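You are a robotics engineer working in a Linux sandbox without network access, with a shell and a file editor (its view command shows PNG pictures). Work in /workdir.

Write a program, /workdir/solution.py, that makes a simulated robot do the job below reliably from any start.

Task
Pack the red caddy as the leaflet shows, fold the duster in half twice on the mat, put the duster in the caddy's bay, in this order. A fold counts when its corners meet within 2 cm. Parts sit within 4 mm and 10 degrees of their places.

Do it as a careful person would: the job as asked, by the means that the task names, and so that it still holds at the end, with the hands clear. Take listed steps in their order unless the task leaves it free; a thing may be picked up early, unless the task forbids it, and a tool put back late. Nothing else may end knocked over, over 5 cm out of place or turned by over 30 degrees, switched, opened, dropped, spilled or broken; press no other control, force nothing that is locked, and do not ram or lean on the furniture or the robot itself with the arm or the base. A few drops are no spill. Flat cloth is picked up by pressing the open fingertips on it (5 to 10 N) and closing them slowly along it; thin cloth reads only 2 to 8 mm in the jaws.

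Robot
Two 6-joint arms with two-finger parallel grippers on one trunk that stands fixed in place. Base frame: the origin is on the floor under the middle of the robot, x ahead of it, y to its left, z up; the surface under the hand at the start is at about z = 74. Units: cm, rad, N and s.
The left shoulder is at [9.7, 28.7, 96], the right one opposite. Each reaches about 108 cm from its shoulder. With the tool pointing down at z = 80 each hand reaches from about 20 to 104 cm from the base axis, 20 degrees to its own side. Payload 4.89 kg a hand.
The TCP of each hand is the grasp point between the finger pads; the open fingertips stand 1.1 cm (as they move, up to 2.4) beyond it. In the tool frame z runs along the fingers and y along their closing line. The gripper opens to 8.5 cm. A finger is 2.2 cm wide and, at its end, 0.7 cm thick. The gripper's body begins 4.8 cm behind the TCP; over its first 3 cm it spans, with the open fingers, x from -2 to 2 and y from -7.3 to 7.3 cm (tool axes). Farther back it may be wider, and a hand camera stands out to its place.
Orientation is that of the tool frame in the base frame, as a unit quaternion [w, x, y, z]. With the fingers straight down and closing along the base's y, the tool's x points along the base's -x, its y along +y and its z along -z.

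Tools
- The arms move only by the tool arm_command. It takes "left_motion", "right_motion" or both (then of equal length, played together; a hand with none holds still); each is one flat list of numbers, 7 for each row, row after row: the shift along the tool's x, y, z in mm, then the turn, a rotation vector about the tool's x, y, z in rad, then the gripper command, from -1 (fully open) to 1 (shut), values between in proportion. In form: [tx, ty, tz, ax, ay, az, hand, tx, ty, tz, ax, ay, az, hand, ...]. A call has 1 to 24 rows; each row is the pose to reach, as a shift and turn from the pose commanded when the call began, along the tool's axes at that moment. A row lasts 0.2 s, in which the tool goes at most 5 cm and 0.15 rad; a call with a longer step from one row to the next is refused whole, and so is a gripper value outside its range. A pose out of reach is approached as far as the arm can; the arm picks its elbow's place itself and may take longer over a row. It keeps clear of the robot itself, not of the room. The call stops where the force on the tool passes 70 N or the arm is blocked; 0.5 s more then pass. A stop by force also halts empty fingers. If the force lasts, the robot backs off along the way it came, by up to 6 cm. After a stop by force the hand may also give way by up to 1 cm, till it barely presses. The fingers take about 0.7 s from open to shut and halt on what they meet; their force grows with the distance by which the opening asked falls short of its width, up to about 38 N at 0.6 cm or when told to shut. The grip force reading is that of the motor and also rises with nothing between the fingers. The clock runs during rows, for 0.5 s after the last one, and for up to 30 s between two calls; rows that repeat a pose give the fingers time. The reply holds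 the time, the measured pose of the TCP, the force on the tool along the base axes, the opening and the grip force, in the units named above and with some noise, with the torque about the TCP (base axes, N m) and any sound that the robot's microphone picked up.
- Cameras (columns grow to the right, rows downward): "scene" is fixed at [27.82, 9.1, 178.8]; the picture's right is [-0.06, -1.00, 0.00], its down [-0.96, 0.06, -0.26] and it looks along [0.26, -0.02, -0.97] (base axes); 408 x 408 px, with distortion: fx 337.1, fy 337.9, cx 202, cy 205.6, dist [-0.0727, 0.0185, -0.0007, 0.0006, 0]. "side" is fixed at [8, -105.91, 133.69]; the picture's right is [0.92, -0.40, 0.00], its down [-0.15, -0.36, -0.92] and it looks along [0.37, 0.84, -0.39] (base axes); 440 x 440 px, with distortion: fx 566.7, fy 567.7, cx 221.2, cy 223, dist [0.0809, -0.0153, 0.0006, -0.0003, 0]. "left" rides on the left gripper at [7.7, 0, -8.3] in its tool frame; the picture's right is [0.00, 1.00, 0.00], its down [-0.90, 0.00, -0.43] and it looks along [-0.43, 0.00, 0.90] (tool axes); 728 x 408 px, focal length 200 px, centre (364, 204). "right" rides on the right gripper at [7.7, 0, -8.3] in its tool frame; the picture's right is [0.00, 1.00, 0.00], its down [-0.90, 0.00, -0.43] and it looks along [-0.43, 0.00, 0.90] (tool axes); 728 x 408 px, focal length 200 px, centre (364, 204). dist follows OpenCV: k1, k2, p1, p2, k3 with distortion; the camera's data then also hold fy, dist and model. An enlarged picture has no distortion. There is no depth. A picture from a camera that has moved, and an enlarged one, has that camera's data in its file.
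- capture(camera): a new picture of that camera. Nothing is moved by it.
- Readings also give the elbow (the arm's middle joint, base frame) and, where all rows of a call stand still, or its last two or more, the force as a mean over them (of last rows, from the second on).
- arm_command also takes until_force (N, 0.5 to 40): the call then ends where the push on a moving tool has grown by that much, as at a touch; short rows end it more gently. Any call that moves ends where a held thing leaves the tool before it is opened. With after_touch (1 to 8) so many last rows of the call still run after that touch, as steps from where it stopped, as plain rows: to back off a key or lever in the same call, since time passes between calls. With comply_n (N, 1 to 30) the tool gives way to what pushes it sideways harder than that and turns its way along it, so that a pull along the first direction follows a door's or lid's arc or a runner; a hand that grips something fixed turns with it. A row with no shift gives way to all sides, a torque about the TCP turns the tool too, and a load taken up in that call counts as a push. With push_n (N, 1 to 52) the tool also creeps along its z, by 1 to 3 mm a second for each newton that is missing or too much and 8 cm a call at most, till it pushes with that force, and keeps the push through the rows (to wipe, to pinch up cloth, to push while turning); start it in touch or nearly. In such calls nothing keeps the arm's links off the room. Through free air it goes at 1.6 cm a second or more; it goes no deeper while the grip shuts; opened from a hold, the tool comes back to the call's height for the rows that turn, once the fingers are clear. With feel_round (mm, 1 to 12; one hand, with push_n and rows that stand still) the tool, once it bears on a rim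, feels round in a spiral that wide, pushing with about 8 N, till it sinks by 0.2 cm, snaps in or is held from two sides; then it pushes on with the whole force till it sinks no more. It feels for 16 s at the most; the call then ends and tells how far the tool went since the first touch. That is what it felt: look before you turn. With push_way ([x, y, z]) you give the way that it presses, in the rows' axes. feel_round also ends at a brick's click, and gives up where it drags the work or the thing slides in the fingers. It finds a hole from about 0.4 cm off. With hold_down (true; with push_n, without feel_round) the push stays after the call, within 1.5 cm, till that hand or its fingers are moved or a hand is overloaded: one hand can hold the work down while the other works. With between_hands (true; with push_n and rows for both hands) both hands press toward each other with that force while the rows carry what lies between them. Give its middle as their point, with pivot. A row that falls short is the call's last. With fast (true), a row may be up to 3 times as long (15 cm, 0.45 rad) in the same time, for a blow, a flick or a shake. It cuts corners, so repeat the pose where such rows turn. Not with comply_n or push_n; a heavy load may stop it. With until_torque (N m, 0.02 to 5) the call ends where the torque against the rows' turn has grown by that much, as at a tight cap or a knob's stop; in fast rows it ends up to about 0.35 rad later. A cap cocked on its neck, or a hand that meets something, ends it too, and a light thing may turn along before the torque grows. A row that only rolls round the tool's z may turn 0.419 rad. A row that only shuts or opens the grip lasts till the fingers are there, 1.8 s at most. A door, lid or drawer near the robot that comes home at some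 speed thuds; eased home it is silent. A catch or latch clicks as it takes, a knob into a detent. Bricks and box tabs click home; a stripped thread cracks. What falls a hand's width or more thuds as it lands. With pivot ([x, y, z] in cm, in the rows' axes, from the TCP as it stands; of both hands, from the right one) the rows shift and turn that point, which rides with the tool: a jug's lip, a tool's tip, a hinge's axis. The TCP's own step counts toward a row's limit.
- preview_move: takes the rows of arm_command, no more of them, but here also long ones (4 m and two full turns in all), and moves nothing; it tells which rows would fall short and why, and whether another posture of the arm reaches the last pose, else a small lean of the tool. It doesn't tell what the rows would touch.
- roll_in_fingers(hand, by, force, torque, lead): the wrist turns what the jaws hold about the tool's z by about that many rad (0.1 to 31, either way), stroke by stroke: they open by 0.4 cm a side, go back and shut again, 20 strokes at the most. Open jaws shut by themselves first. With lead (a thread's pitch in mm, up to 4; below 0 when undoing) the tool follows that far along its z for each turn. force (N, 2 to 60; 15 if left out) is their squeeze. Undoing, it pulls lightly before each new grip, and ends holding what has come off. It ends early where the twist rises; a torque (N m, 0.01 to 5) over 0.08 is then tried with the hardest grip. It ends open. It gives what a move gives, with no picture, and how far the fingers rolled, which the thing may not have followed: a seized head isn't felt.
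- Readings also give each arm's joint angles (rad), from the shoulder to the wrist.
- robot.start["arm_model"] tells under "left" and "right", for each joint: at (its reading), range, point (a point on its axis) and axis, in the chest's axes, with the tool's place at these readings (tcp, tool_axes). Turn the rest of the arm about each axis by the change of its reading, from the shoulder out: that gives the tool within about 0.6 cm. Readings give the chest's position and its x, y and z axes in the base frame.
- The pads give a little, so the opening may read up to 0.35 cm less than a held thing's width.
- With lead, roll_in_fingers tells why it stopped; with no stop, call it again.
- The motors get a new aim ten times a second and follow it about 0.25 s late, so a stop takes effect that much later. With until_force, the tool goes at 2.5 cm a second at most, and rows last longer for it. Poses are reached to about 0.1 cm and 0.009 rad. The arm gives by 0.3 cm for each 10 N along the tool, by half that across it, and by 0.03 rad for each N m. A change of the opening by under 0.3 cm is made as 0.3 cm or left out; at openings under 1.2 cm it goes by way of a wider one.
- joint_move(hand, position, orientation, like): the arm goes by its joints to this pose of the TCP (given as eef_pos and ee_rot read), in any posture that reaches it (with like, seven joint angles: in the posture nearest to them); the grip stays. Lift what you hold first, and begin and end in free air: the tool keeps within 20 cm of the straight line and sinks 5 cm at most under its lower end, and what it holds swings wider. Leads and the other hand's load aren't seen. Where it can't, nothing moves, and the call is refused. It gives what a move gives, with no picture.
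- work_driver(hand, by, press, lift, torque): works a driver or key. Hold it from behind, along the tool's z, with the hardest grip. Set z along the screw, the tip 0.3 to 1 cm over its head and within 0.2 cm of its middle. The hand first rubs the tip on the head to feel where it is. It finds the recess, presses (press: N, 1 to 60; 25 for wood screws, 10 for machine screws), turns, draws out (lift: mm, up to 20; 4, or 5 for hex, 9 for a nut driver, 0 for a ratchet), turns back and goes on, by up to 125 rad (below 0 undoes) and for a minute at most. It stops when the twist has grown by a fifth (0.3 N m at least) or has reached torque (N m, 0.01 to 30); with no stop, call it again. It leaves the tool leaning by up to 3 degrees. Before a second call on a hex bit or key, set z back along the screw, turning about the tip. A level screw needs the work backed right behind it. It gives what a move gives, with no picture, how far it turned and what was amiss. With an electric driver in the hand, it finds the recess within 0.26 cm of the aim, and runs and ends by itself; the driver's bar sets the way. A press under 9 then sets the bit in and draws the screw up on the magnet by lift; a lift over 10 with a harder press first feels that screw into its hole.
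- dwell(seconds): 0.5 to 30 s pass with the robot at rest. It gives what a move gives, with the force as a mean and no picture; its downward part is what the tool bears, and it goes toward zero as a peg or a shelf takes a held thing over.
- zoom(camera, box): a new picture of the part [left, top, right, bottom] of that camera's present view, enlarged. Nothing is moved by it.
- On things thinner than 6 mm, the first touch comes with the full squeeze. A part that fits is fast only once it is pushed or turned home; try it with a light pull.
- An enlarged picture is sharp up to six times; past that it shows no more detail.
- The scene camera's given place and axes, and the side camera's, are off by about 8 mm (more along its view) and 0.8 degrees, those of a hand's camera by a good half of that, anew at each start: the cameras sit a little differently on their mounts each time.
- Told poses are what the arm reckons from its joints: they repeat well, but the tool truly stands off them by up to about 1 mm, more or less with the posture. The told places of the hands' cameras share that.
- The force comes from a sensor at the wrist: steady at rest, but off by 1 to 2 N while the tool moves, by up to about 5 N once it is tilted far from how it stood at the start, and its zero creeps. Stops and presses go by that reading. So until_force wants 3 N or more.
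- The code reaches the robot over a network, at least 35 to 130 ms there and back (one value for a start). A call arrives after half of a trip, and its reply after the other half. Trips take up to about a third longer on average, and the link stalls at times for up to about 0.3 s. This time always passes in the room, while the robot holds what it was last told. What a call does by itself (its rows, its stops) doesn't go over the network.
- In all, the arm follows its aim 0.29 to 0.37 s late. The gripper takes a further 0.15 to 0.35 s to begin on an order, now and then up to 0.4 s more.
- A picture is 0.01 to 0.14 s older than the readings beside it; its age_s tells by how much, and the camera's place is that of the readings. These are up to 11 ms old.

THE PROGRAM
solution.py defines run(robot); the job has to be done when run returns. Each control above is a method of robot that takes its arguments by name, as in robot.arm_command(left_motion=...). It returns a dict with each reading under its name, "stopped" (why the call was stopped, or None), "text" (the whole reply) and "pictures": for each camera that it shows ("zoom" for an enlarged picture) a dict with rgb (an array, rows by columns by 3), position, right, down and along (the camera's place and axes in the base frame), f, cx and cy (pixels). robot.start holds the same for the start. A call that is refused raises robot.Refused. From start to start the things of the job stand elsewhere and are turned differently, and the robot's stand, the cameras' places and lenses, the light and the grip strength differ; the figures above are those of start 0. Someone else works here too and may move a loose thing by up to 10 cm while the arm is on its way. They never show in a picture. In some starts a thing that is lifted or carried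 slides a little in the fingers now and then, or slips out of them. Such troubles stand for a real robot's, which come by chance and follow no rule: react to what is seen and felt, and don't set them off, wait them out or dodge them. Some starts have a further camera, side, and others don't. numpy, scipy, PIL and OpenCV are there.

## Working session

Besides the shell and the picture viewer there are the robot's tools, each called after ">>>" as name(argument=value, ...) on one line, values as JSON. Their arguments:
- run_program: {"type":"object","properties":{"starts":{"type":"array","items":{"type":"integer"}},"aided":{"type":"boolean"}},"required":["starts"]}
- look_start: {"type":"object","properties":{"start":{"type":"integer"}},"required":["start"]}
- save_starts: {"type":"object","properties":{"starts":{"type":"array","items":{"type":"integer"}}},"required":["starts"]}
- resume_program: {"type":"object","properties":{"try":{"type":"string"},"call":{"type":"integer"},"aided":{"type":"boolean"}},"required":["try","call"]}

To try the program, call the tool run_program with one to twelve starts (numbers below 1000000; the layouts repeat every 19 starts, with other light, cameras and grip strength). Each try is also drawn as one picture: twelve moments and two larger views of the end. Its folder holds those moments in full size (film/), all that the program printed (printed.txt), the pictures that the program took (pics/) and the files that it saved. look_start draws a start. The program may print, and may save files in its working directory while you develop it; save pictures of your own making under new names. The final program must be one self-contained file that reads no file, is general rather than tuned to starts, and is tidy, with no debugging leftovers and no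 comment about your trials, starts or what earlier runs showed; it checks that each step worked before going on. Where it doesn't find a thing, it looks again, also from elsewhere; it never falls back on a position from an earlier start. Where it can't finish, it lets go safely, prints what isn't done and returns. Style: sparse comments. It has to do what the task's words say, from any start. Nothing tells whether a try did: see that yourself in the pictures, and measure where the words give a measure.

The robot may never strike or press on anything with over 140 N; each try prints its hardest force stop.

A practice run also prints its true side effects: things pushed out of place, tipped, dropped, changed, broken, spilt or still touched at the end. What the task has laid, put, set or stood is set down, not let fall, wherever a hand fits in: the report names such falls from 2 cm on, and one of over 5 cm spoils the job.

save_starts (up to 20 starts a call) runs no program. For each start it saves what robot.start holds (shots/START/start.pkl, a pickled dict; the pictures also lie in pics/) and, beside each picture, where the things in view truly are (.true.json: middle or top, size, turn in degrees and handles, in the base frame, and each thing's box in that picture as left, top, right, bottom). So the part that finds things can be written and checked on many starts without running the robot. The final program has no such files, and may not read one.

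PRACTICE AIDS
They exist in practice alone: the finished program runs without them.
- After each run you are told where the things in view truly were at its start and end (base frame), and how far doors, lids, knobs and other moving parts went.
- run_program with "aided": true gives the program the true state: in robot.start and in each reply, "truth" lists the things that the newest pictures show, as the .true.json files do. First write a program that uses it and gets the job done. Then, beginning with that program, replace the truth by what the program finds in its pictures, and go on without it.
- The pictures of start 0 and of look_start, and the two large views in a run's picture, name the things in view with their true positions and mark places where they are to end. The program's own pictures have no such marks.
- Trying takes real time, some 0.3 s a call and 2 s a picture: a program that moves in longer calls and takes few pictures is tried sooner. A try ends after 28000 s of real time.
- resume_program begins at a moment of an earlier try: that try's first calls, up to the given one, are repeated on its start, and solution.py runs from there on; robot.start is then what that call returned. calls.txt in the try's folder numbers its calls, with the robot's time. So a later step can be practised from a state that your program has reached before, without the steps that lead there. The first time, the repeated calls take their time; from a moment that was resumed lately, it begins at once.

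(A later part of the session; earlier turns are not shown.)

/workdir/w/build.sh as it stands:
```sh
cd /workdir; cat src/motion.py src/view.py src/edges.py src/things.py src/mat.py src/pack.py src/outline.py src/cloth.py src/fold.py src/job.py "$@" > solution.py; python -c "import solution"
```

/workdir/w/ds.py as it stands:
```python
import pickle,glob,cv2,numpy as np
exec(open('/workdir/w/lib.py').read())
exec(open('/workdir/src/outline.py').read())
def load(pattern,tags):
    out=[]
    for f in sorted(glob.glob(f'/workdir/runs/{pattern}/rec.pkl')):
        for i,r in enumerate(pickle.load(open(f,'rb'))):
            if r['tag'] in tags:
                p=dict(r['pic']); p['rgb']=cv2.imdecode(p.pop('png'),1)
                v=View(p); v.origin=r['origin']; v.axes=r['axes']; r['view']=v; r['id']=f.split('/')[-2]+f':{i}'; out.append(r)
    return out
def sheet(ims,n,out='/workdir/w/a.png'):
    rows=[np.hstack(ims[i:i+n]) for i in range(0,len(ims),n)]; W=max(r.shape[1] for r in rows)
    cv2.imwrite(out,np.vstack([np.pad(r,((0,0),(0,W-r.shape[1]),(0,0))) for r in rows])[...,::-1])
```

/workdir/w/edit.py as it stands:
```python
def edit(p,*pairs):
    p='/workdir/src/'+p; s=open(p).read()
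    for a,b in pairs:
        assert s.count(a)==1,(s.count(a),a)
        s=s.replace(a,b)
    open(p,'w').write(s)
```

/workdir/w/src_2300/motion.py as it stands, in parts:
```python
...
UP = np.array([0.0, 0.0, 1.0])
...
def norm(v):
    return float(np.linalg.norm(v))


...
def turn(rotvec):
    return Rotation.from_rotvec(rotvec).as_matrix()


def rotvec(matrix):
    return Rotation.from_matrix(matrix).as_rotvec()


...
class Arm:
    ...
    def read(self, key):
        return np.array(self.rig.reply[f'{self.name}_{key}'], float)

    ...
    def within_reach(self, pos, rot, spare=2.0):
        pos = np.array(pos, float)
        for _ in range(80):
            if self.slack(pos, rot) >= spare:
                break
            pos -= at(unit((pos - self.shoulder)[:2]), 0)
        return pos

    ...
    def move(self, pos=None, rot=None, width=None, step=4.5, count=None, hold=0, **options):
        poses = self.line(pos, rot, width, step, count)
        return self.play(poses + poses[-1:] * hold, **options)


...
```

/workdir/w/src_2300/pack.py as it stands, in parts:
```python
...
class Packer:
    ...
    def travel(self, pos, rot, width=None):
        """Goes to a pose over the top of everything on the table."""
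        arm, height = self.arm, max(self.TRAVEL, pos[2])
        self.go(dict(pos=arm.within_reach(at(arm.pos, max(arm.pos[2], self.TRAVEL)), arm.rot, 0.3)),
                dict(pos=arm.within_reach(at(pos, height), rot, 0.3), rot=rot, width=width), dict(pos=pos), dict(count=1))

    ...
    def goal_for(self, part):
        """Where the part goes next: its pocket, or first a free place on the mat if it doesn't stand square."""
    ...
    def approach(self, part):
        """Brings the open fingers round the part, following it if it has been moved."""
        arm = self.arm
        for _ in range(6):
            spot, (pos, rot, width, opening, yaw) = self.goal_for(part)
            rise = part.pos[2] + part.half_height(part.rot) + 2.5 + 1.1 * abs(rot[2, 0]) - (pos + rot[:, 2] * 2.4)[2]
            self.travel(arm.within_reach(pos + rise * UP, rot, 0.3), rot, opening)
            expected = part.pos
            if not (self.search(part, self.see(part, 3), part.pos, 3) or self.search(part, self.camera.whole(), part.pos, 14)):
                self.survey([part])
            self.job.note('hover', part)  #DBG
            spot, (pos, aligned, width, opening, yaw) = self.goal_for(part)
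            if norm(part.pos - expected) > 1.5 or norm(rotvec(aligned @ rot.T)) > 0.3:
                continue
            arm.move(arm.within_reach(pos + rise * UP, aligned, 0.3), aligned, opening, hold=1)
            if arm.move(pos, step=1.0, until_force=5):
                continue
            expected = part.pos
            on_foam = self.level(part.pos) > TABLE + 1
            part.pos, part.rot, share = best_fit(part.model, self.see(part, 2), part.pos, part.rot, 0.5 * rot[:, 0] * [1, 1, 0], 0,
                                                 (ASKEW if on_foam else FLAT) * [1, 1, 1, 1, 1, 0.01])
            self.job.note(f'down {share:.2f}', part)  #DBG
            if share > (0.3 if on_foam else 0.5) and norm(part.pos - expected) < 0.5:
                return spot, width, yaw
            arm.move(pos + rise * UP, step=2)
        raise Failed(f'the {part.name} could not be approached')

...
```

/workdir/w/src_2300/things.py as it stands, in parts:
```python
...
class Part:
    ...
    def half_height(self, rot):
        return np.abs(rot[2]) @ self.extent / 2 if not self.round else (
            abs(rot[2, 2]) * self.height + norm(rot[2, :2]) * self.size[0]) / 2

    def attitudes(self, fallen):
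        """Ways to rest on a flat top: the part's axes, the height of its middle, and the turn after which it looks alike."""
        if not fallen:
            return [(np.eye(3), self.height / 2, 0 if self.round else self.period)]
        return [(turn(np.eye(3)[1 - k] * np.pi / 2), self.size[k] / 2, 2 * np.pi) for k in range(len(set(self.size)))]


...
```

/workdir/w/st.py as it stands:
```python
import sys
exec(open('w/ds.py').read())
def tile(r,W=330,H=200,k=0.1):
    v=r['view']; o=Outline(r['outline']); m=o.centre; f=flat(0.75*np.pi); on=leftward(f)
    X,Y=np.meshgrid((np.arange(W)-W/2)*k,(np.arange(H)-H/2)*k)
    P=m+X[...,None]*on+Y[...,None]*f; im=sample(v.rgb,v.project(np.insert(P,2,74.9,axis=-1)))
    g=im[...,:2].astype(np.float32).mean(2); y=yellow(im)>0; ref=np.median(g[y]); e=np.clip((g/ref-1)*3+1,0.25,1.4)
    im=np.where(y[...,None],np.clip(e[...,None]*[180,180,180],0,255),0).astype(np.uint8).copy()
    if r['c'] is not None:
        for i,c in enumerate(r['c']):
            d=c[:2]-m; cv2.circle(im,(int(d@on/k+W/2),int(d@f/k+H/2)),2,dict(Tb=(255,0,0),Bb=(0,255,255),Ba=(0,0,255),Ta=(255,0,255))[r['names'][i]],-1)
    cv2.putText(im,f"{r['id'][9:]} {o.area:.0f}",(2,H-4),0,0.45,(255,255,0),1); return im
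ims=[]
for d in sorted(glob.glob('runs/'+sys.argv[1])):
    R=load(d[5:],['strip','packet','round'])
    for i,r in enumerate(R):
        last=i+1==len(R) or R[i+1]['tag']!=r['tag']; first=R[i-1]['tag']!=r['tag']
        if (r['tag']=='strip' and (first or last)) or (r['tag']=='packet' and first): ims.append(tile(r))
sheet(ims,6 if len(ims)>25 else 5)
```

```bash
cd /workdir; python3 - <<'EOF'
exec(open('/workdir/w/edit.py').read())
edit('things.py',
('''        return [(turn(np.eye(3)[1 - k] * np.pi / 2), self.size[k] / 2, 2 * np.pi) for k in range(len(set(self.size)))]''',
'''        return [(turn(np.eye(3)[1 - k] * np.pi / 2), self.size[k] / 2, 2 * np.pi) for k in range(len(set(self.size)))
                if max(self.size) < 6]'''))
edit('pack.py',
('''        for _ in range(6):
            spot, (pos, rot, width, opening, yaw) = self.goal_for(part)
            rise = part.pos[2] + part.half_height(part.rot) + 2.5 + 1.1 * abs(rot[2, 0]) - (pos + rot[:, 2] * 2.4)[2]
            self.travel(arm.within_reach(pos + rise * UP, rot, 0.3), rot, opening)
''','''
        def above(pos, rot):
            rise = part.pos[2] + part.half_height(part.rot) + 2.5 + 1.1 * abs(rot[2, 0]) - (pos + rot[:, 2] * 2.4)[2]
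            return arm.within_reach(pos + rise * UP, rot, 0.3)

        for attempt in range(6):
            spot, (pos, rot, width, opening, yaw) = self.goal_for(part)
            self.travel(above(pos, rot), rot, opening)
'''),
('''            if norm(part.pos - expected) > 1.5 or norm(rotvec(aligned @ rot.T)) > 0.3:
                continue
            arm.move(arm.within_reach(pos + rise * UP, aligned, 0.3), aligned, opening, hold=1)
''','''            if norm(part.pos - expected) > 1.5 or (norm(rotvec(aligned @ rot.T)) > 0.3 and attempt < 2):
                continue
            clear = above(pos, aligned)
            if norm(clear - arm.pos) > 3 or norm(rotvec(aligned @ arm.rot.T)) > 0.3:
                self.travel(clear, aligned, opening)
            else:
                arm.move(clear, aligned, opening, hold=1)
'''),
('''            if share > (0.3 if on_foam else 0.5) and norm(part.pos - expected) < 0.5:
                return spot, width, yaw
            arm.move(pos + rise * UP, step=2)
''','''            if share > (0.3 if on_foam else 0.5) * (1 - 0.15 * attempt) and norm(part.pos - expected) < 0.5:
                return spot, width, yaw
            arm.move(clear, step=2)
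'''))
EOF
grep -E "guess brake|^brake" runs/128_start119/log.txt | sed -n 6,22p | cut -c1-120
for s in 116 118 119 122 124 125 129 130 131; do echo == $s $(head -1 runs/128_start$s/log.txt); grep -E "FLAT|STRIP|gathered|laid|PACKET|carry|STOP|PARK" runs/128_start$s/log.txt | awk '/STRIP/{s=$0;next} s{print s; s=""} /PACKET/{if($0==p)next; p=$0} {print}' | grep -v "laid" | sed 's/ *t[0-9]* Ba/ Ba/; s/^ *//; s/FLAT \[[^]]*\]/FLAT/' | cut -c1-150; done
```

```text
      guess brake fluid bottle 1.00 0.71 [71.  13.4 78.4]
brake fl hover t 55.2 w 7.2 lean 0.00 [71.02 13.39 78.4 ] [-0.02  0.11 -0.  ] -90.0 0
      guess brake fluid bottle 1.00 0.93 [71.1 13.4 78.4]
brake fl hover t 57.6 w 7.2 lean 0.00 [71.06 13.41 78.4 ] [-0.06  0.09  0.  ] -90.0 0
      guess brake fluid bottle 1.00 0.70 [71.  13.4 78.4]
brake fl hover t 59.9 w 7.2 lean 0.00 [71.02 13.41 78.4 ] [-0.02  0.09 -0.  ] -90.0 0
      guess brake fluid bottle 1.00 0.95 [71.1 13.4 78.4]
brake fl hover t 62.2 w 7.2 lean 0.00 [71.07 13.4  78.4 ] [-0.07  0.1   0.  ] -90.0 0
      guess brake fluid bottle 1.00 0.70 [71.  13.4 78.4]
brake fl hover t 64.6 w 7.2 lean 0.00 [71.02 13.41 78.4 ] [-0.02  0.09 -0.  ] -90.0 0
      guess brake fluid bottle 1.00 0.94 [71.1 13.4 78.4]
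brake fl hover t 66.9 w 7.2 lean 0.00 [71.06 13.39 78.4 ] [-0.06  0.11  0.  ] -90.0 0
brake fl TROUBLE the brake fluid bottle could not be approached t 66.9 w 7.2 lean 0.00 [71.06 13.39 78.4 ] [-0.06  0.11 
      guess brake fluid bottle 1.00 0.81 [71.  13.4 78.4]
      guess brake fluid bottle 0.85 0.80 [71.  13.4 78.4]
      guess brake fluid bottle 0.00 0.11 [48.7  5.  78.4]
      guess brake fluid bottle 0.00 0.22 [61.1 -7.2 78.4]
== 116 VARIANT (1.15, 5.6)
FLAT [27.1 26.8 27.3 26.7] diag 37.7 38.6 z [1.2 0.5 0.  0.4] t 612.4
STRIP 389 bare [0.9 1.1 1. ] Ba(-12.5,7.1,0.6) Bb(14.7,4.7,1.3) Ta(-12.0,5.6,2.0) Tb(14.4,4.5,1.2) [0.4, 2.1]
gathered [0.27, 0.96] Ba(-11.7,7.6,0.6) Bb(10.0,5.9,1.1) Ta(-11.8,6.2,2.0) Tb(9.7,4.1,0.6) [1.9, 1.9]
FLAT [23.9 23.4 23.1 24.5] diag 34.9 32.1 z [0.  0.  1.8 0. ] t 1038.8
STRIP 380 bare [1.1 1.2 0.9] Ba(-12.1,5.3,1.2) Bb(14.5,5.5,0.1) Ta(-13.2,5.1,0.1) Tb(12.2,3.8,0.4) [1.5, 2.8]
gathered [0.36, 0.57] Ba(-11.8,5.2,1.3) Bb(9.6,6.1,0.1) Ta(-13.1,4.8,0.1) Tb(7.4,3.8,0.4) [1.8, 3.2]
PACKET 195 gap 0.0 excess 1.13 Ba(2.9,3.7,0.1) Bb(1.7,6.0,0.1) Ta(1.4,4.8,0.6) Tb(-0.8,4.0,0.8) 3.8
carry 0.63
PACKET 190 gap 2.3 excess 0.51 Ba(4.7,4.5,0.0) Bb(3.2,6.7,0.0) Ta(3.4,5.4,0.5) Tb(1.2,4.7,0.6) 3.6
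== 118 VARIANT (1.15, 5.6)
FLAT [27.3 26.7 27.5 27.6] diag 38.9 38.2 z [ 0.   1.3  0.  -0.1] t 582.5
STRIP 383 bare [1.1 1.1 0.8] Ba(-14.6,5.3,0.8) Bb(13.0,7.2,0.6) Ta(-13.8,4.8,1.6) Tb(12.4,6.7,0.3) [0.9, 1.3]
gathered [0.36, 0.6] Ba(-14.2,5.4,1.0) Bb(8.0,7.0,0.7) Ta(-13.7,4.6,1.5) Tb(7.6,6.1,0.3) [1.0, 1.0]
PACKET 198 gap 1.8 excess 0.65 Ba(2.3,5.9,0.1) Bb(1.0,6.6,1.1) Ta(1.0,6.2,0.1) Tb(0.7,5.5,0.8) 1.8
PACKET 198 gap 1.8 excess 0.66 Ba(2.3,5.9,0.1) Bb(1.0,6.6,1.1) Ta(1.0,6.2,0.1) Tb(0.7,5.5,0.8) 1.8
PACKET 198 gap 1.7 excess 0.65 Ba(2.3,5.9,0.1) Bb(1.0,6.6,1.1) Ta(1.0,6.2,0.1) Tb(0.7,5.5,0.8) 1.8
carry 0.88
PACKET 196 gap 3.0 excess 0.75 Ba(7.4,6.0,0.0) Bb(5.5,6.7,1.0) Ta(6.2,6.3,0.0) Tb(4.0,6.7,0.5) 3.5
FLAT [25.8 26.8 27.  26.9] diag 37.3 37.9 z [-0.5  1.4  0.  -0.2] t 912.7
STRIP 378 bare [1.1 0.9 1. ] Ba(-13.6,5.4,0.1) Bb(13.4,5.3,0.5) Ta(-13.4,4.8,0.7) Tb(13.4,4.4,0.4) [0.9, 0.9]
gathered [0.52, 0.56] Ba(-13.6,5.4,0.1) Bb(8.5,6.1,0.5) Ta(-13.4,5.0,0.7) Tb(8.2,4.8,0.3) [0.7, 1.3]
PACKET 201 gap 2.4 excess 0.66 Ba(2.0,6.3,1.2) Bb(1.1,7.4,0.9) Ta(0.6,7.0,0.2) Tb(0.9,5.9,0.7) 1.9
PACKET 200 gap 1.0 excess 0.77 Ba(2.3,6.6,0.7) Bb(1.2,8.2,0.8) Ta(0.6,7.0,0.1) Tb(1.8,7.3,0.5) 1.9
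carry 0.72
PACKET 182 gap 5.6 excess 0.79 Ba(5.9,6.5,0.7) Bb(4.7,8.2,0.3) Ta(4.1,7.1,0.0) Tb(4.9,6.6,0.5) 2.2
== 119 VARIANT (1.1, 4.8)
STOP stopped in row 2 (right hand): the held thing left the tool; the commanded pose is now the
FLAT [26.2 26.7 27.7 27.3] diag 38.7 37.6 z [-0.5 -0.5  0.6  0. ] t 681.1
STRIP 391 bare [0.9 1.  1.1] Ba(-13.5,5.7,0.6) Bb(13.3,4.8,1.0) Ta(-13.5,4.6,0.3) Tb(14.0,4.5,1.3) [0.8, 1.1]
gathered [0.32, 0.24] Ba(-13.0,5.8,0.6) Bb(10.4,3.2,1.1) Ta(-13.7,4.3,0.2) Tb(10.7,3.0,1.3) [0.4, 1.7]
PACKET 219 gap 0.1 excess 2.09 Ba(5.4,1.6,0.1) Bb(5.1,-0.6,1.0) Ta(2.2,5.0,1.5) Tb(2.6,4.0,1.6) 6.3
FLAT [27.  26.7 27.1 27. ] diag 38.6 37.6 z [ 0.  -0.1 -0.5  0. ] t 971.7
STRIP 388 bare [0.6 1.  1. ] Ba(-13.0,5.5,0.5) Bb(14.5,4.9,0.6) Ta(-12.6,5.6,0.5) Tb(13.1,3.5,0.3) [0.4, 2.0]
gathered [0.4, 0.24] Ba(-12.8,5.3,0.1) Bb(11.2,4.1,0.6) Ta(-12.4,5.5,0.2) Tb(10.1,2.4,0.3) [0.4, 2.1]
PACKET 215 gap 0.0 excess 2.29 Ba(3.9,-0.3,0.1) Bb(5.6,0.3,2.0) Ta(1.5,4.3,1.6) Tb(2.0,3.1,1.2) 5.7
carry 0.51
PACKET 200 gap 4.7 excess 1.79 Ba(8.0,3.7,0.0) Bb(7.1,4.5,2.2) Ta(4.3,7.4,1.2) Tb(3.3,6.1,0.7) 5.4
== 122 VARIANT (1.15, 5.6)
FLAT [27.6 27.2 27.3 26.8] diag 39.2 37.8 z [0.3 0.  0.  0.2] t 583.1
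STRIP 386 bare [0.8 1.1 0.8] Ba(-13.8,7.1,0.1) Bb(13.0,6.9,0.1) Ta(-13.5,6.6,0.3) Tb(13.9,6.4,0.6) [0.6, 1.1]
gathered [0.32, 0.8] Ba(-13.8,7.0,0.1) Bb(8.4,7.2,0.2) Ta(-14.2,5.9,0.2) Tb(9.0,6.4,0.7) [1.1, 1.1]
PACKET 205 gap 2.1 excess 1.25 Ba(3.2,4.4,0.7) Bb(1.2,6.6,0.1) Ta(2.0,5.0,0.1) Tb(1.1,6.4,0.8) 3.1
PACKET 201 gap 0.0 excess 1.15 Ba(3.2,4.4,0.6) Bb(1.2,6.6,0.1) Ta(2.0,5.0,0.1) Tb(2.1,6.4,0.3) 3.0
carry 1.0
PACKET 203 gap 3.9 excess 1.48 Ba(6.0,5.5,0.9) Bb(4.1,7.2,0.5) Ta(4.9,5.9,0.1) Tb(2.0,8.1,0.4) 4.7
FLAT [27.2 27.1 26.6 26.5] diag 38.0 38.0 z [1.1 0.7 0.6 1.5] t 1065.0
STRIP 385 bare [0.9 0.9 0.7] Ba(-14.5,4.8,0.5) Bb(13.3,5.7,0.1) Ta(-13.3,3.7,2.0) Tb(12.9,4.9,1.0) [1.3, 2.2]
gathered [0.44, 0.64] Ba(-13.2,5.4,0.5) Bb(8.6,4.9,0.1) Ta(-12.2,4.1,2.1) Tb(7.8,4.2,1.2) [1.6, 2.3]
PACKET 203 gap 3.9 excess 1.41 Ba(1.7,7.3,0.6) Bb(1.9,5.1,1.2) Ta(0.9,6.3,0.3) Tb(1.0,3.5,1.7) 4.1
carry 0.44
PACKET 196 gap 4.9 excess 1.05 Ba(6.2,7.1,1.0) Bb(5.5,5.0,1.2) Ta(6.3,6.8,0.5) Tb(3.9,4.4,1.8) 3.6
== 124 VARIANT (1.15, 5.6)
FLAT [27.5 26.9 25.2 27.6] diag 37.6 38.2 z [0. 1. 0. 0.] t 494.4
STRIP 374 bare [1.2 1.1 0.9] Ba(-13.7,5.3,1.2) Bb(13.8,5.2,0.1) Ta(-13.0,4.9,0.9) Tb(14.5,4.6,0.4) [0.9, 0.9]
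gathered [0.4, 0.35] Ba(-13.6,5.0,1.3) Bb(8.9,6.3,0.1) Ta(-13.3,4.5,0.8) Tb(9.9,2.5,0.5) [0.7, 4.0]
PACKET 211 gap 3.9 excess 1.26 Ba(4.3,4.3,0.1) Bb(1.7,5.5,0.2) Ta(2.2,5.0,0.1) Tb(2.4,2.0,0.8) 3.7
FLAT [27.9 27.  27.2 27.3] diag 38.5 38.8 z [ 0.1  0.2 -0.5  1.1] t 831.5
STRIP 384 bare [1.  1.  0.9] Ba(-13.7,5.7,0.1) Bb(14.0,5.7,0.4) Ta(-13.8,5.0,0.8) Tb(13.7,5.0,0.8) [0.9, 1.0]
gathered [0.44, 0.35] Ba(-13.3,5.8,0.1) Bb(9.1,6.5,0.4) Ta(-13.8,5.1,0.8) Tb(8.8,5.6,0.7) [0.9, 1.1]
PACKET 212 gap 3.7 excess 1.40 Ba(4.3,3.9,1.4) Bb(2.2,5.5,0.8) Ta(3.8,4.8,0.4) Tb(1.2,5.2,1.1) 3.3
carry 0.73
PACKET 204 gap 4.4 excess 0.75 Ba(6.8,5.8,1.4) Bb(5.4,6.5,0.8) Ta(8.1,6.0,0.2) Tb(4.1,6.4,0.9) 4.1
== 125 VARIANT (1.1, 4.8)
FLAT [26.8 27.3 27.4 26.3] diag 38.1 38.1 z [1.3 0.9 0.  0.1] t 452.8
STRIP 383 bare [0.7 1.  0.9] Ba(-15.7,4.0,0.6) Bb(11.8,7.2,0.1) Ta(-14.2,3.9,0.4) Tb(11.3,5.8,1.6) [1.5, 2.1]
gathered [0.36, 0.39] Ba(-15.0,4.6,0.6) Bb(8.8,5.9,0.1) Ta(-13.8,4.2,0.4) Tb(7.7,4.6,1.6) [1.3, 2.2]
PACKET 199 gap 1.4 excess 0.74 Ba(1.8,7.3,0.1) Bb(2.1,6.1,0.3) Ta(-0.4,7.3,0.4) Tb(0.7,5.3,2.2) 3.1
carry 0.45
PACKET 177 gap 2.5 excess -0.04 Ba(6.2,6.5,0.0) Bb(6.4,5.3,0.5) Ta(6.2,5.3,0.3) Tb(4.2,5.1,2.0) 3.1
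STOP stopped in row 3 (left hand): the force on the tool passed its limit at 70 N (the readings
FLAT [25.  23.4 26.5 26.8] diag 37.5 34.3 z [ 0.4  1.3 -0.2  0.9] t 1047.3
STRIP bad 418 Ba(-12.6,-1.6,0.1) Bb(12.2,8.5,0.3) Ta(-4.4,-1.6,0.9) Tb(16.6,-9.3,1.4) [8.3, 18.4]
gathered [0.39, 0.25] Ba(-12.6,-0.7,0.2) Bb(8.5,8.5,0.4) Ta(-4.5,-1.4,0.8) Tb(10.8,-8.3,2.9) [8.2, 16.4]
carry 0.45
== 129 VARIANT (1.1, 4.8)
FLAT [27.1 26.5 27.1 27.3] diag 38.4 37.9 z [0.5 0.4 0.  0.5] t 496.1
STRIP 365 bare [0.8 1.  0.8] Ba(-12.4,6.7,0.9) Bb(14.1,3.3,0.4) Ta(-12.2,5.9,1.4) Tb(13.9,3.4,1.8) [0.9, 1.4]
gathered [0.33, 0.26] Ba(-11.7,6.8,0.9) Bb(9.5,4.3,0.6) Ta(-11.6,5.8,1.4) Tb(9.7,3.8,1.8) [1.1, 1.3]
PACKET 196 gap 2.3 excess 0.51 Ba(3.9,4.5,0.1) Bb(1.7,5.0,1.0) Ta(3.4,3.5,0.7) Tb(1.7,4.2,1.8) 2.8
PACKET 195 gap 1.6 excess 0.49 Ba(4.2,4.7,0.1) Bb(2.7,5.5,0.5) Ta(3.5,3.6,0.3) Tb(3.2,4.6,1.4) 2.1
PACKET 193 gap 0.9 excess 0.42 Ba(4.2,4.7,0.1) Bb(2.7,5.5,0.6) Ta(3.6,3.7,0.3) Tb(3.6,4.8,1.4) 2.0
carry 0.59
PACKET 183 gap 1.6 excess 0.21 Ba(5.9,6.4,0.0) Bb(4.1,6.9,0.7) Ta(5.2,5.3,0.2) Tb(4.9,6.5,1.3) 2.0
FLAT [26.9 27.  27.2 27. ] diag 38.4 38.1 z [0.9 0.5 0.  0.6] t 826.3
STRIP 386 bare [1.  0.9 0.9] Ba(-13.4,5.2,1.4) Bb(13.5,5.0,0.1) Ta(-12.8,3.8,2.2) Tb(13.8,4.0,1.2) [1.5, 1.7]
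gathered [0.33, 0.33] Ba(-12.7,5.7,1.2) Bb(9.4,5.2,0.1) Ta(-11.8,4.5,2.0) Tb(9.1,4.3,1.2) [1.5, 1.7]
PACKET 192 gap 2.2 excess 0.74 Ba(3.5,5.9,0.1) Bb(1.4,6.4,0.7) Ta(1.5,3.5,0.7) Tb(1.0,5.9,2.0) 3.2
PACKET 192 gap 2.2 excess 0.74 Ba(3.5,5.9,0.1) Bb(1.4,6.4,0.7) Ta(1.5,3.5,0.7) Tb(1.0,5.9,2.0) 3.2
PACKET 192 gap 2.2 excess 0.75 Ba(3.5,5.9,0.1) Bb(1.4,6.4,0.7) Ta(1.5,3.5,0.7) Tb(1.0,5.9,2.0) 3.2
carry 0.4
PACKET 193 gap 3.0 excess 0.78 Ba(7.2,7.3,0.0) Bb(5.2,7.2,0.5) Ta(6.1,5.1,0.7) Tb(4.2,7.3,1.5) 3.4
== 130 VARIANT (1.15, 5.6)
FLAT [27.7 26.8 26.6 27.5] diag 38.2 38.6 z [0.2 0.  1.3 0. ] t 721.5
STRIP 393 bare [1. 1. 1.] Ba(-14.3,5.6,0.1) Bb(13.5,5.7,0.7) Ta(-13.8,4.5,0.4) Tb(13.1,4.5,1.3) [1.2, 1.4]
gathered [0.82, 0.86] Ba(-13.9,5.6,0.1) Bb(9.5,5.7,0.7) Ta(-13.7,4.3,0.4) Tb(8.4,5.0,1.4) [1.3, 1.5]
PACKET 237 gap 3.0 excess 3.87 Ba(8.0,-0.4,0.1) Bb(4.4,1.1,2.2) Ta(2.7,6.3,0.9) Tb(1.0,5.9,0.9) 9.4
carry 0.35
PACKET 219 gap 3.6 excess 3.37 Ba(10.1,1.3,2.5) Bb(6.1,3.3,1.8) Ta(4.9,7.7,0.8) Tb(1.6,8.0,0.9) 10.9
== 131 VARIANT (1.1, 4.8)
FLAT [27.1 27.4 26.3 26.2] diag 38.1 37.5 z [0.8 0.5 0.4 0. ] t 516.4
STRIP 384 bare [0.9 0.9 1. ] Ba(-13.4,5.0,0.9) Bb(13.1,7.0,0.1) Ta(-14.3,4.7,1.0) Tb(13.0,6.1,0.8) [0.9, 1.2]
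gathered [0.32, 0.84] Ba(-12.9,5.2,0.9) Bb(8.9,6.9,0.1) Ta(-13.7,4.7,0.8) Tb(8.8,5.8,0.7) [1.0, 1.3]
PACKET 198 gap 1.6 excess 0.53 Ba(2.4,5.4,0.1) Bb(2.4,5.6,0.9) Ta(1.9,5.4,0.1) Tb(1.2,5.6,1.3) 1.7
PACKET 198 gap 0.0 excess 0.44 Ba(2.5,5.4,0.1) Bb(2.6,5.7,0.6) Ta(1.9,5.4,0.1) Tb(2.0,5.4,1.2) 1.2
carry 0.87
PACKET 186 gap 0.8 excess 0.07 Ba(5.4,5.8,0.2) Bb(5.6,5.8,0.6) Ta(5.6,5.7,0.0) Tb(4.8,5.7,1.2) 1.4
STOP stopped in row 2 (right hand): the held thing left the tool; the commanded pose is now the
FLAT [27.1 27.4 27.1 27.7] diag 38.7 38.7 z [0.2 0.4 0.3 0.2] t 1017.2
STRIP 386 bare [1.  1.1 0.8] Ba(-14.5,5.4,0.1) Bb(13.1,5.6,0.1) Ta(-15.0,4.2,0.8) Tb(12.5,5.0,1.2) [1.4, 1.5]
gathered [0.32, 0.4] Ba(-14.0,5.8,0.1) Bb(9.8,4.4,0.1) Ta(-14.6,4.3,0.7) Tb(8.4,4.5,1.1) [1.7, 1.7]
PACKET 206 gap 2.0 excess 0.96 Ba(2.6,6.8,0.8) Bb(2.7,4.4,0.5) Ta(1.8,6.0,0.6) Tb(1.4,5.0,1.8) 2.4
PACKET 202 gap 1.6 excess 0.80 Ba(2.7,6.9,0.5) Bb(3.0,5.2,0.2) Ta(1.9,6.1,0.4) Tb(1.7,6.1,1.7) 2.1
PACKET 198 gap 1.1 excess 0.59 Ba(2.7,6.9,0.4) Bb(3.1,5.5,0.2) Ta(1.9,6.1,0.3) Tb(2.4,6.3,1.4) 1.6
carry 0.61
PACKET 192 gap 1.6 excess 0.36 Ba(6.2,6.7,0.3) Bb(6.3,5.5,0.3) Ta(5.0,6.3,0.1) Tb(5.2,6.1,1.6) 1.8
```

```bash
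cd /workdir; grep -B8 -A6 "STOP" runs/128_start125/log.txt | cut -c1-170; for s in 122 130 131; do echo == $s; grep -B1 -A6 -E "^  kite" runs/128_start$s/log.txt | grep -E "round|taut|LOST|kite" | cut -c1-120 | tail -12; done; grep -c PARK runs/128_*/log.txt | tr '\n' ' '
```

```text
   pinch left 6.0 w 0.25 [(1, [-0.6, 0.1, -1.4]), (3, [2.7, -0.2, -2.5])]
round 6 area 221 t 763.7 [[53.5, 14.7, 74.6], [48.4, -7.4, 76.2], [52.4, 13.5, 75.0], [44.2, -6.4, 75.7]] 0.27 [1.7, 4.3, 21.3, 21.5, 22.7, 23.1]
  kite
   pinch left 4.2 w 0.28 [(0, [1.9, -0.0, -0.3]), (2, [0.4, -0.1, -0.2])]
   pinch right 4.2 w 0.28 [(1, [1.2, -0.3, 0.1]), (3, [0.3, 0.1, 0.1])]
   taut 21.6 way -1 [0.25, 0.28]
round 7 area 236 t 811.8 [[42.7, 19.8, 74.2], [49.3, -2.9, 75.8], [42.2, 18.0, 75.1], [42.4, -4.2, 74.3]] 0.31 [2.1, 7.2, 22.1, 22.2, 23.7, 24.0]
  kite
   STOP stopped in row 3 (left hand): the force on the tool passed its limit at 70 N (the readings
   pinch left 4.2 w 0.31 [(0, [2.2, -0.1, -0.2]), (2, [0.3, -0.0, -0.5])]
   pinch right 4.2 w 0.28 [(3, [-0.2, -0.1, 0.4])]
   taut 21.6 way -1 [0.31, 0.28]
round 8 area 238 t 851.5 [[42.5, 20.5, 74.2], [49.5, -2.1, 76.2], [42.2, 18.3, 74.7], [43.5, -2.9, 74.1]] 0.31 [2.3, 6.4, 21.2, 21.7, 23.4, 23.7]
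  fetch
   pinch left 5.5 w 0.31 []
== 122
round 3 area 246 t 796.7 [[59.4, 7.3, 75.3], [60.7, 6.3, 74.7], [50.1, -17.1, 75.2], [50.6, -15.8, 75.0]] 0.34 [1.4, 1.7
  kite
   taut 28.8 way -1 [0.24, 0.32]
round 4 area 256 t 840.9 [[51.2, 8.2, 75.3], [56.3, 4.3, 74.7], [44.1, -18.3, 77.1], [45.2, -16.5, 76.9]] 0.35 [2.1, 6.4
round 6 area 315 t 904.1 [[57.4, 4.1, 76.2], [62.3, 1.4, 75.3], [57.2, -12.4, 74.7], [52.1, -16.2, 76.1]] 0.42 [5.7, 6.5
  kite
   taut 23.1 way -1 [0.32, 0.44]
round 7 area 234 t 952.5 [[45.5, 9.2, 76.8], [48.2, 8.5, 75.0], [48.7, -6.3, 74.8], [45.0, -11.3, 76.4]] 0.32 [3.3, 6.4,
round 8 area 286 t 983.8 [[57.3, -7.3, 76.5], [53.2, 10.7, 75.0], [62.0, 5.0, 74.6], [48.0, -6.9, 75.5]] 0.39 [9.4, 10.5
  kite
   taut 30.1 way -1 [0.2, 1.0]
round 9 area 530 t 1026.5 [[51.7, -12.8, 74.6], [49.0, 12.8, 74.8], [70.9, 1.9, 75.4], [60.2, -20.8, 75.9]] 0.7 [11.7, 2
== 130
round 3 area 427 t 516.6 [[52.8, 10.6, 74.6], [69.0, 14.0, 74.6], [59.9, 9.4, 75.1], [48.0, -12.6, 78.0]] 0.54 [7.2, 10.
  kite
   taut 32.7 way 1 [0.2, 0.2]
round 4 area 393 t 558.6 [[50.4, 0.2, 74.6], [68.3, 20.0, 75.4], [63.6, 9.1, 76.2], [69.6, -16.5, 75.3]] 0.5 [11.9, 16.0
round 3 area 276 t 920.6 [[57.8, -3.4, 74.9], [63.5, 8.6, 75.2], [64.5, 10.3, 75.2], [54.1, -3.5, 75.4]] 0.36 [2.0, 3.7,
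  kite
   taut 26.3 way -1 [0.39, 0.31]
round 4 area 212 t 967.4 [[45.1, 0.2, 75.3], [44.4, 15.2, 75.7], [44.9, 16.4, 76.1], [42.5, -2.3, 76.3]] 0.29 [1.4, 3.7,
round 6 area 337 t 1026.2 [[51.8, 2.7, 74.6], [51.6, -10.5, 77.8], [56.7, 5.3, 74.8], [67.5, 11.9, 74.7]] 0.44 [5.6, 12.
  kite
   taut 32.2 way 1 [0.16, 0.35]
round 7 area 346 t 1083.9 [[53.0, -1.7, 75.1], [68.6, -12.3, 78.0], [52.7, 2.5, 75.7], [68.9, 17.8, 76.3]] 0.44 [4.3, 19
== 131
round 5 area 318 t 413.4 [[59.1, -18.0, 74.6], [71.4, 1.5, 76.2], [70.9, 14.0, 74.7], [64.7, 3.1, 74.6]] 0.43 [7.1, 12.5
  kite
   taut 32.7 way 1 [0.29, 0.32]
round 6 area 358 t 460.8 [[79.7, -21.1, 75.9], [62.8, -5.8, 74.6], [79.6, 15.3, 75.4], [61.1, -4.9, 74.6]] 0.47 [1.9, 22
round 2 area 290 t 689.7 [[71.5, 4.2, 74.6], [80.5, -18.2, 77.6], [82.1, -17.6, 76.0], [70.4, 5.5, 74.8]] 0.38 [1.7, 2.3
  kite
   taut 28.1 way -1 [0.25, 0.29]
round 3 area 236 t 733.8 [[64.0, 6.2, 74.6], [51.0, -16.3, 75.4], [53.4, -16.9, 74.9], [63.6, 6.4, 75.0]] 0.32 [0.6, 2.5
round 4 area 338 t 762.0 [[74.0, 4.6, 75.3], [67.0, 11.6, 74.6], [72.0, -7.6, 74.7], [63.9, -19.9, 74.6]] 0.46 [9.9, 12.
  kite
   taut 32.7 way -1 [0.21, 0.15]
round 5 area 370 t 809.0 [[77.5, -0.7, 75.5], [61.3, 14.2, 74.6], [79.4, -4.3, 74.8], [60.2, -20.5, 74.7]] 0.5 [4.1, 22.
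runs/128_start116/log.txt:0 runs/128_start118/log.txt:0 runs/128_start119/log.txt:0 runs/128_start122/log.txt:0 runs/128_start123/log.txt:0 runs/128_start124/log.txt:0 runs/128_start125/log.txt:0 runs/128_start127/log.txt:0 runs/128_start128/log.txt:0 runs/128_start129/log.txt:0 runs/128_start130/log.txt:0 runs/128_start131/log.txt:0 
```

```bash
cd /workdir; python3 w/st.py '128_start125' >/dev/null 2>&1; python3 w/all.py 128_start125 round
```

```text
19
```

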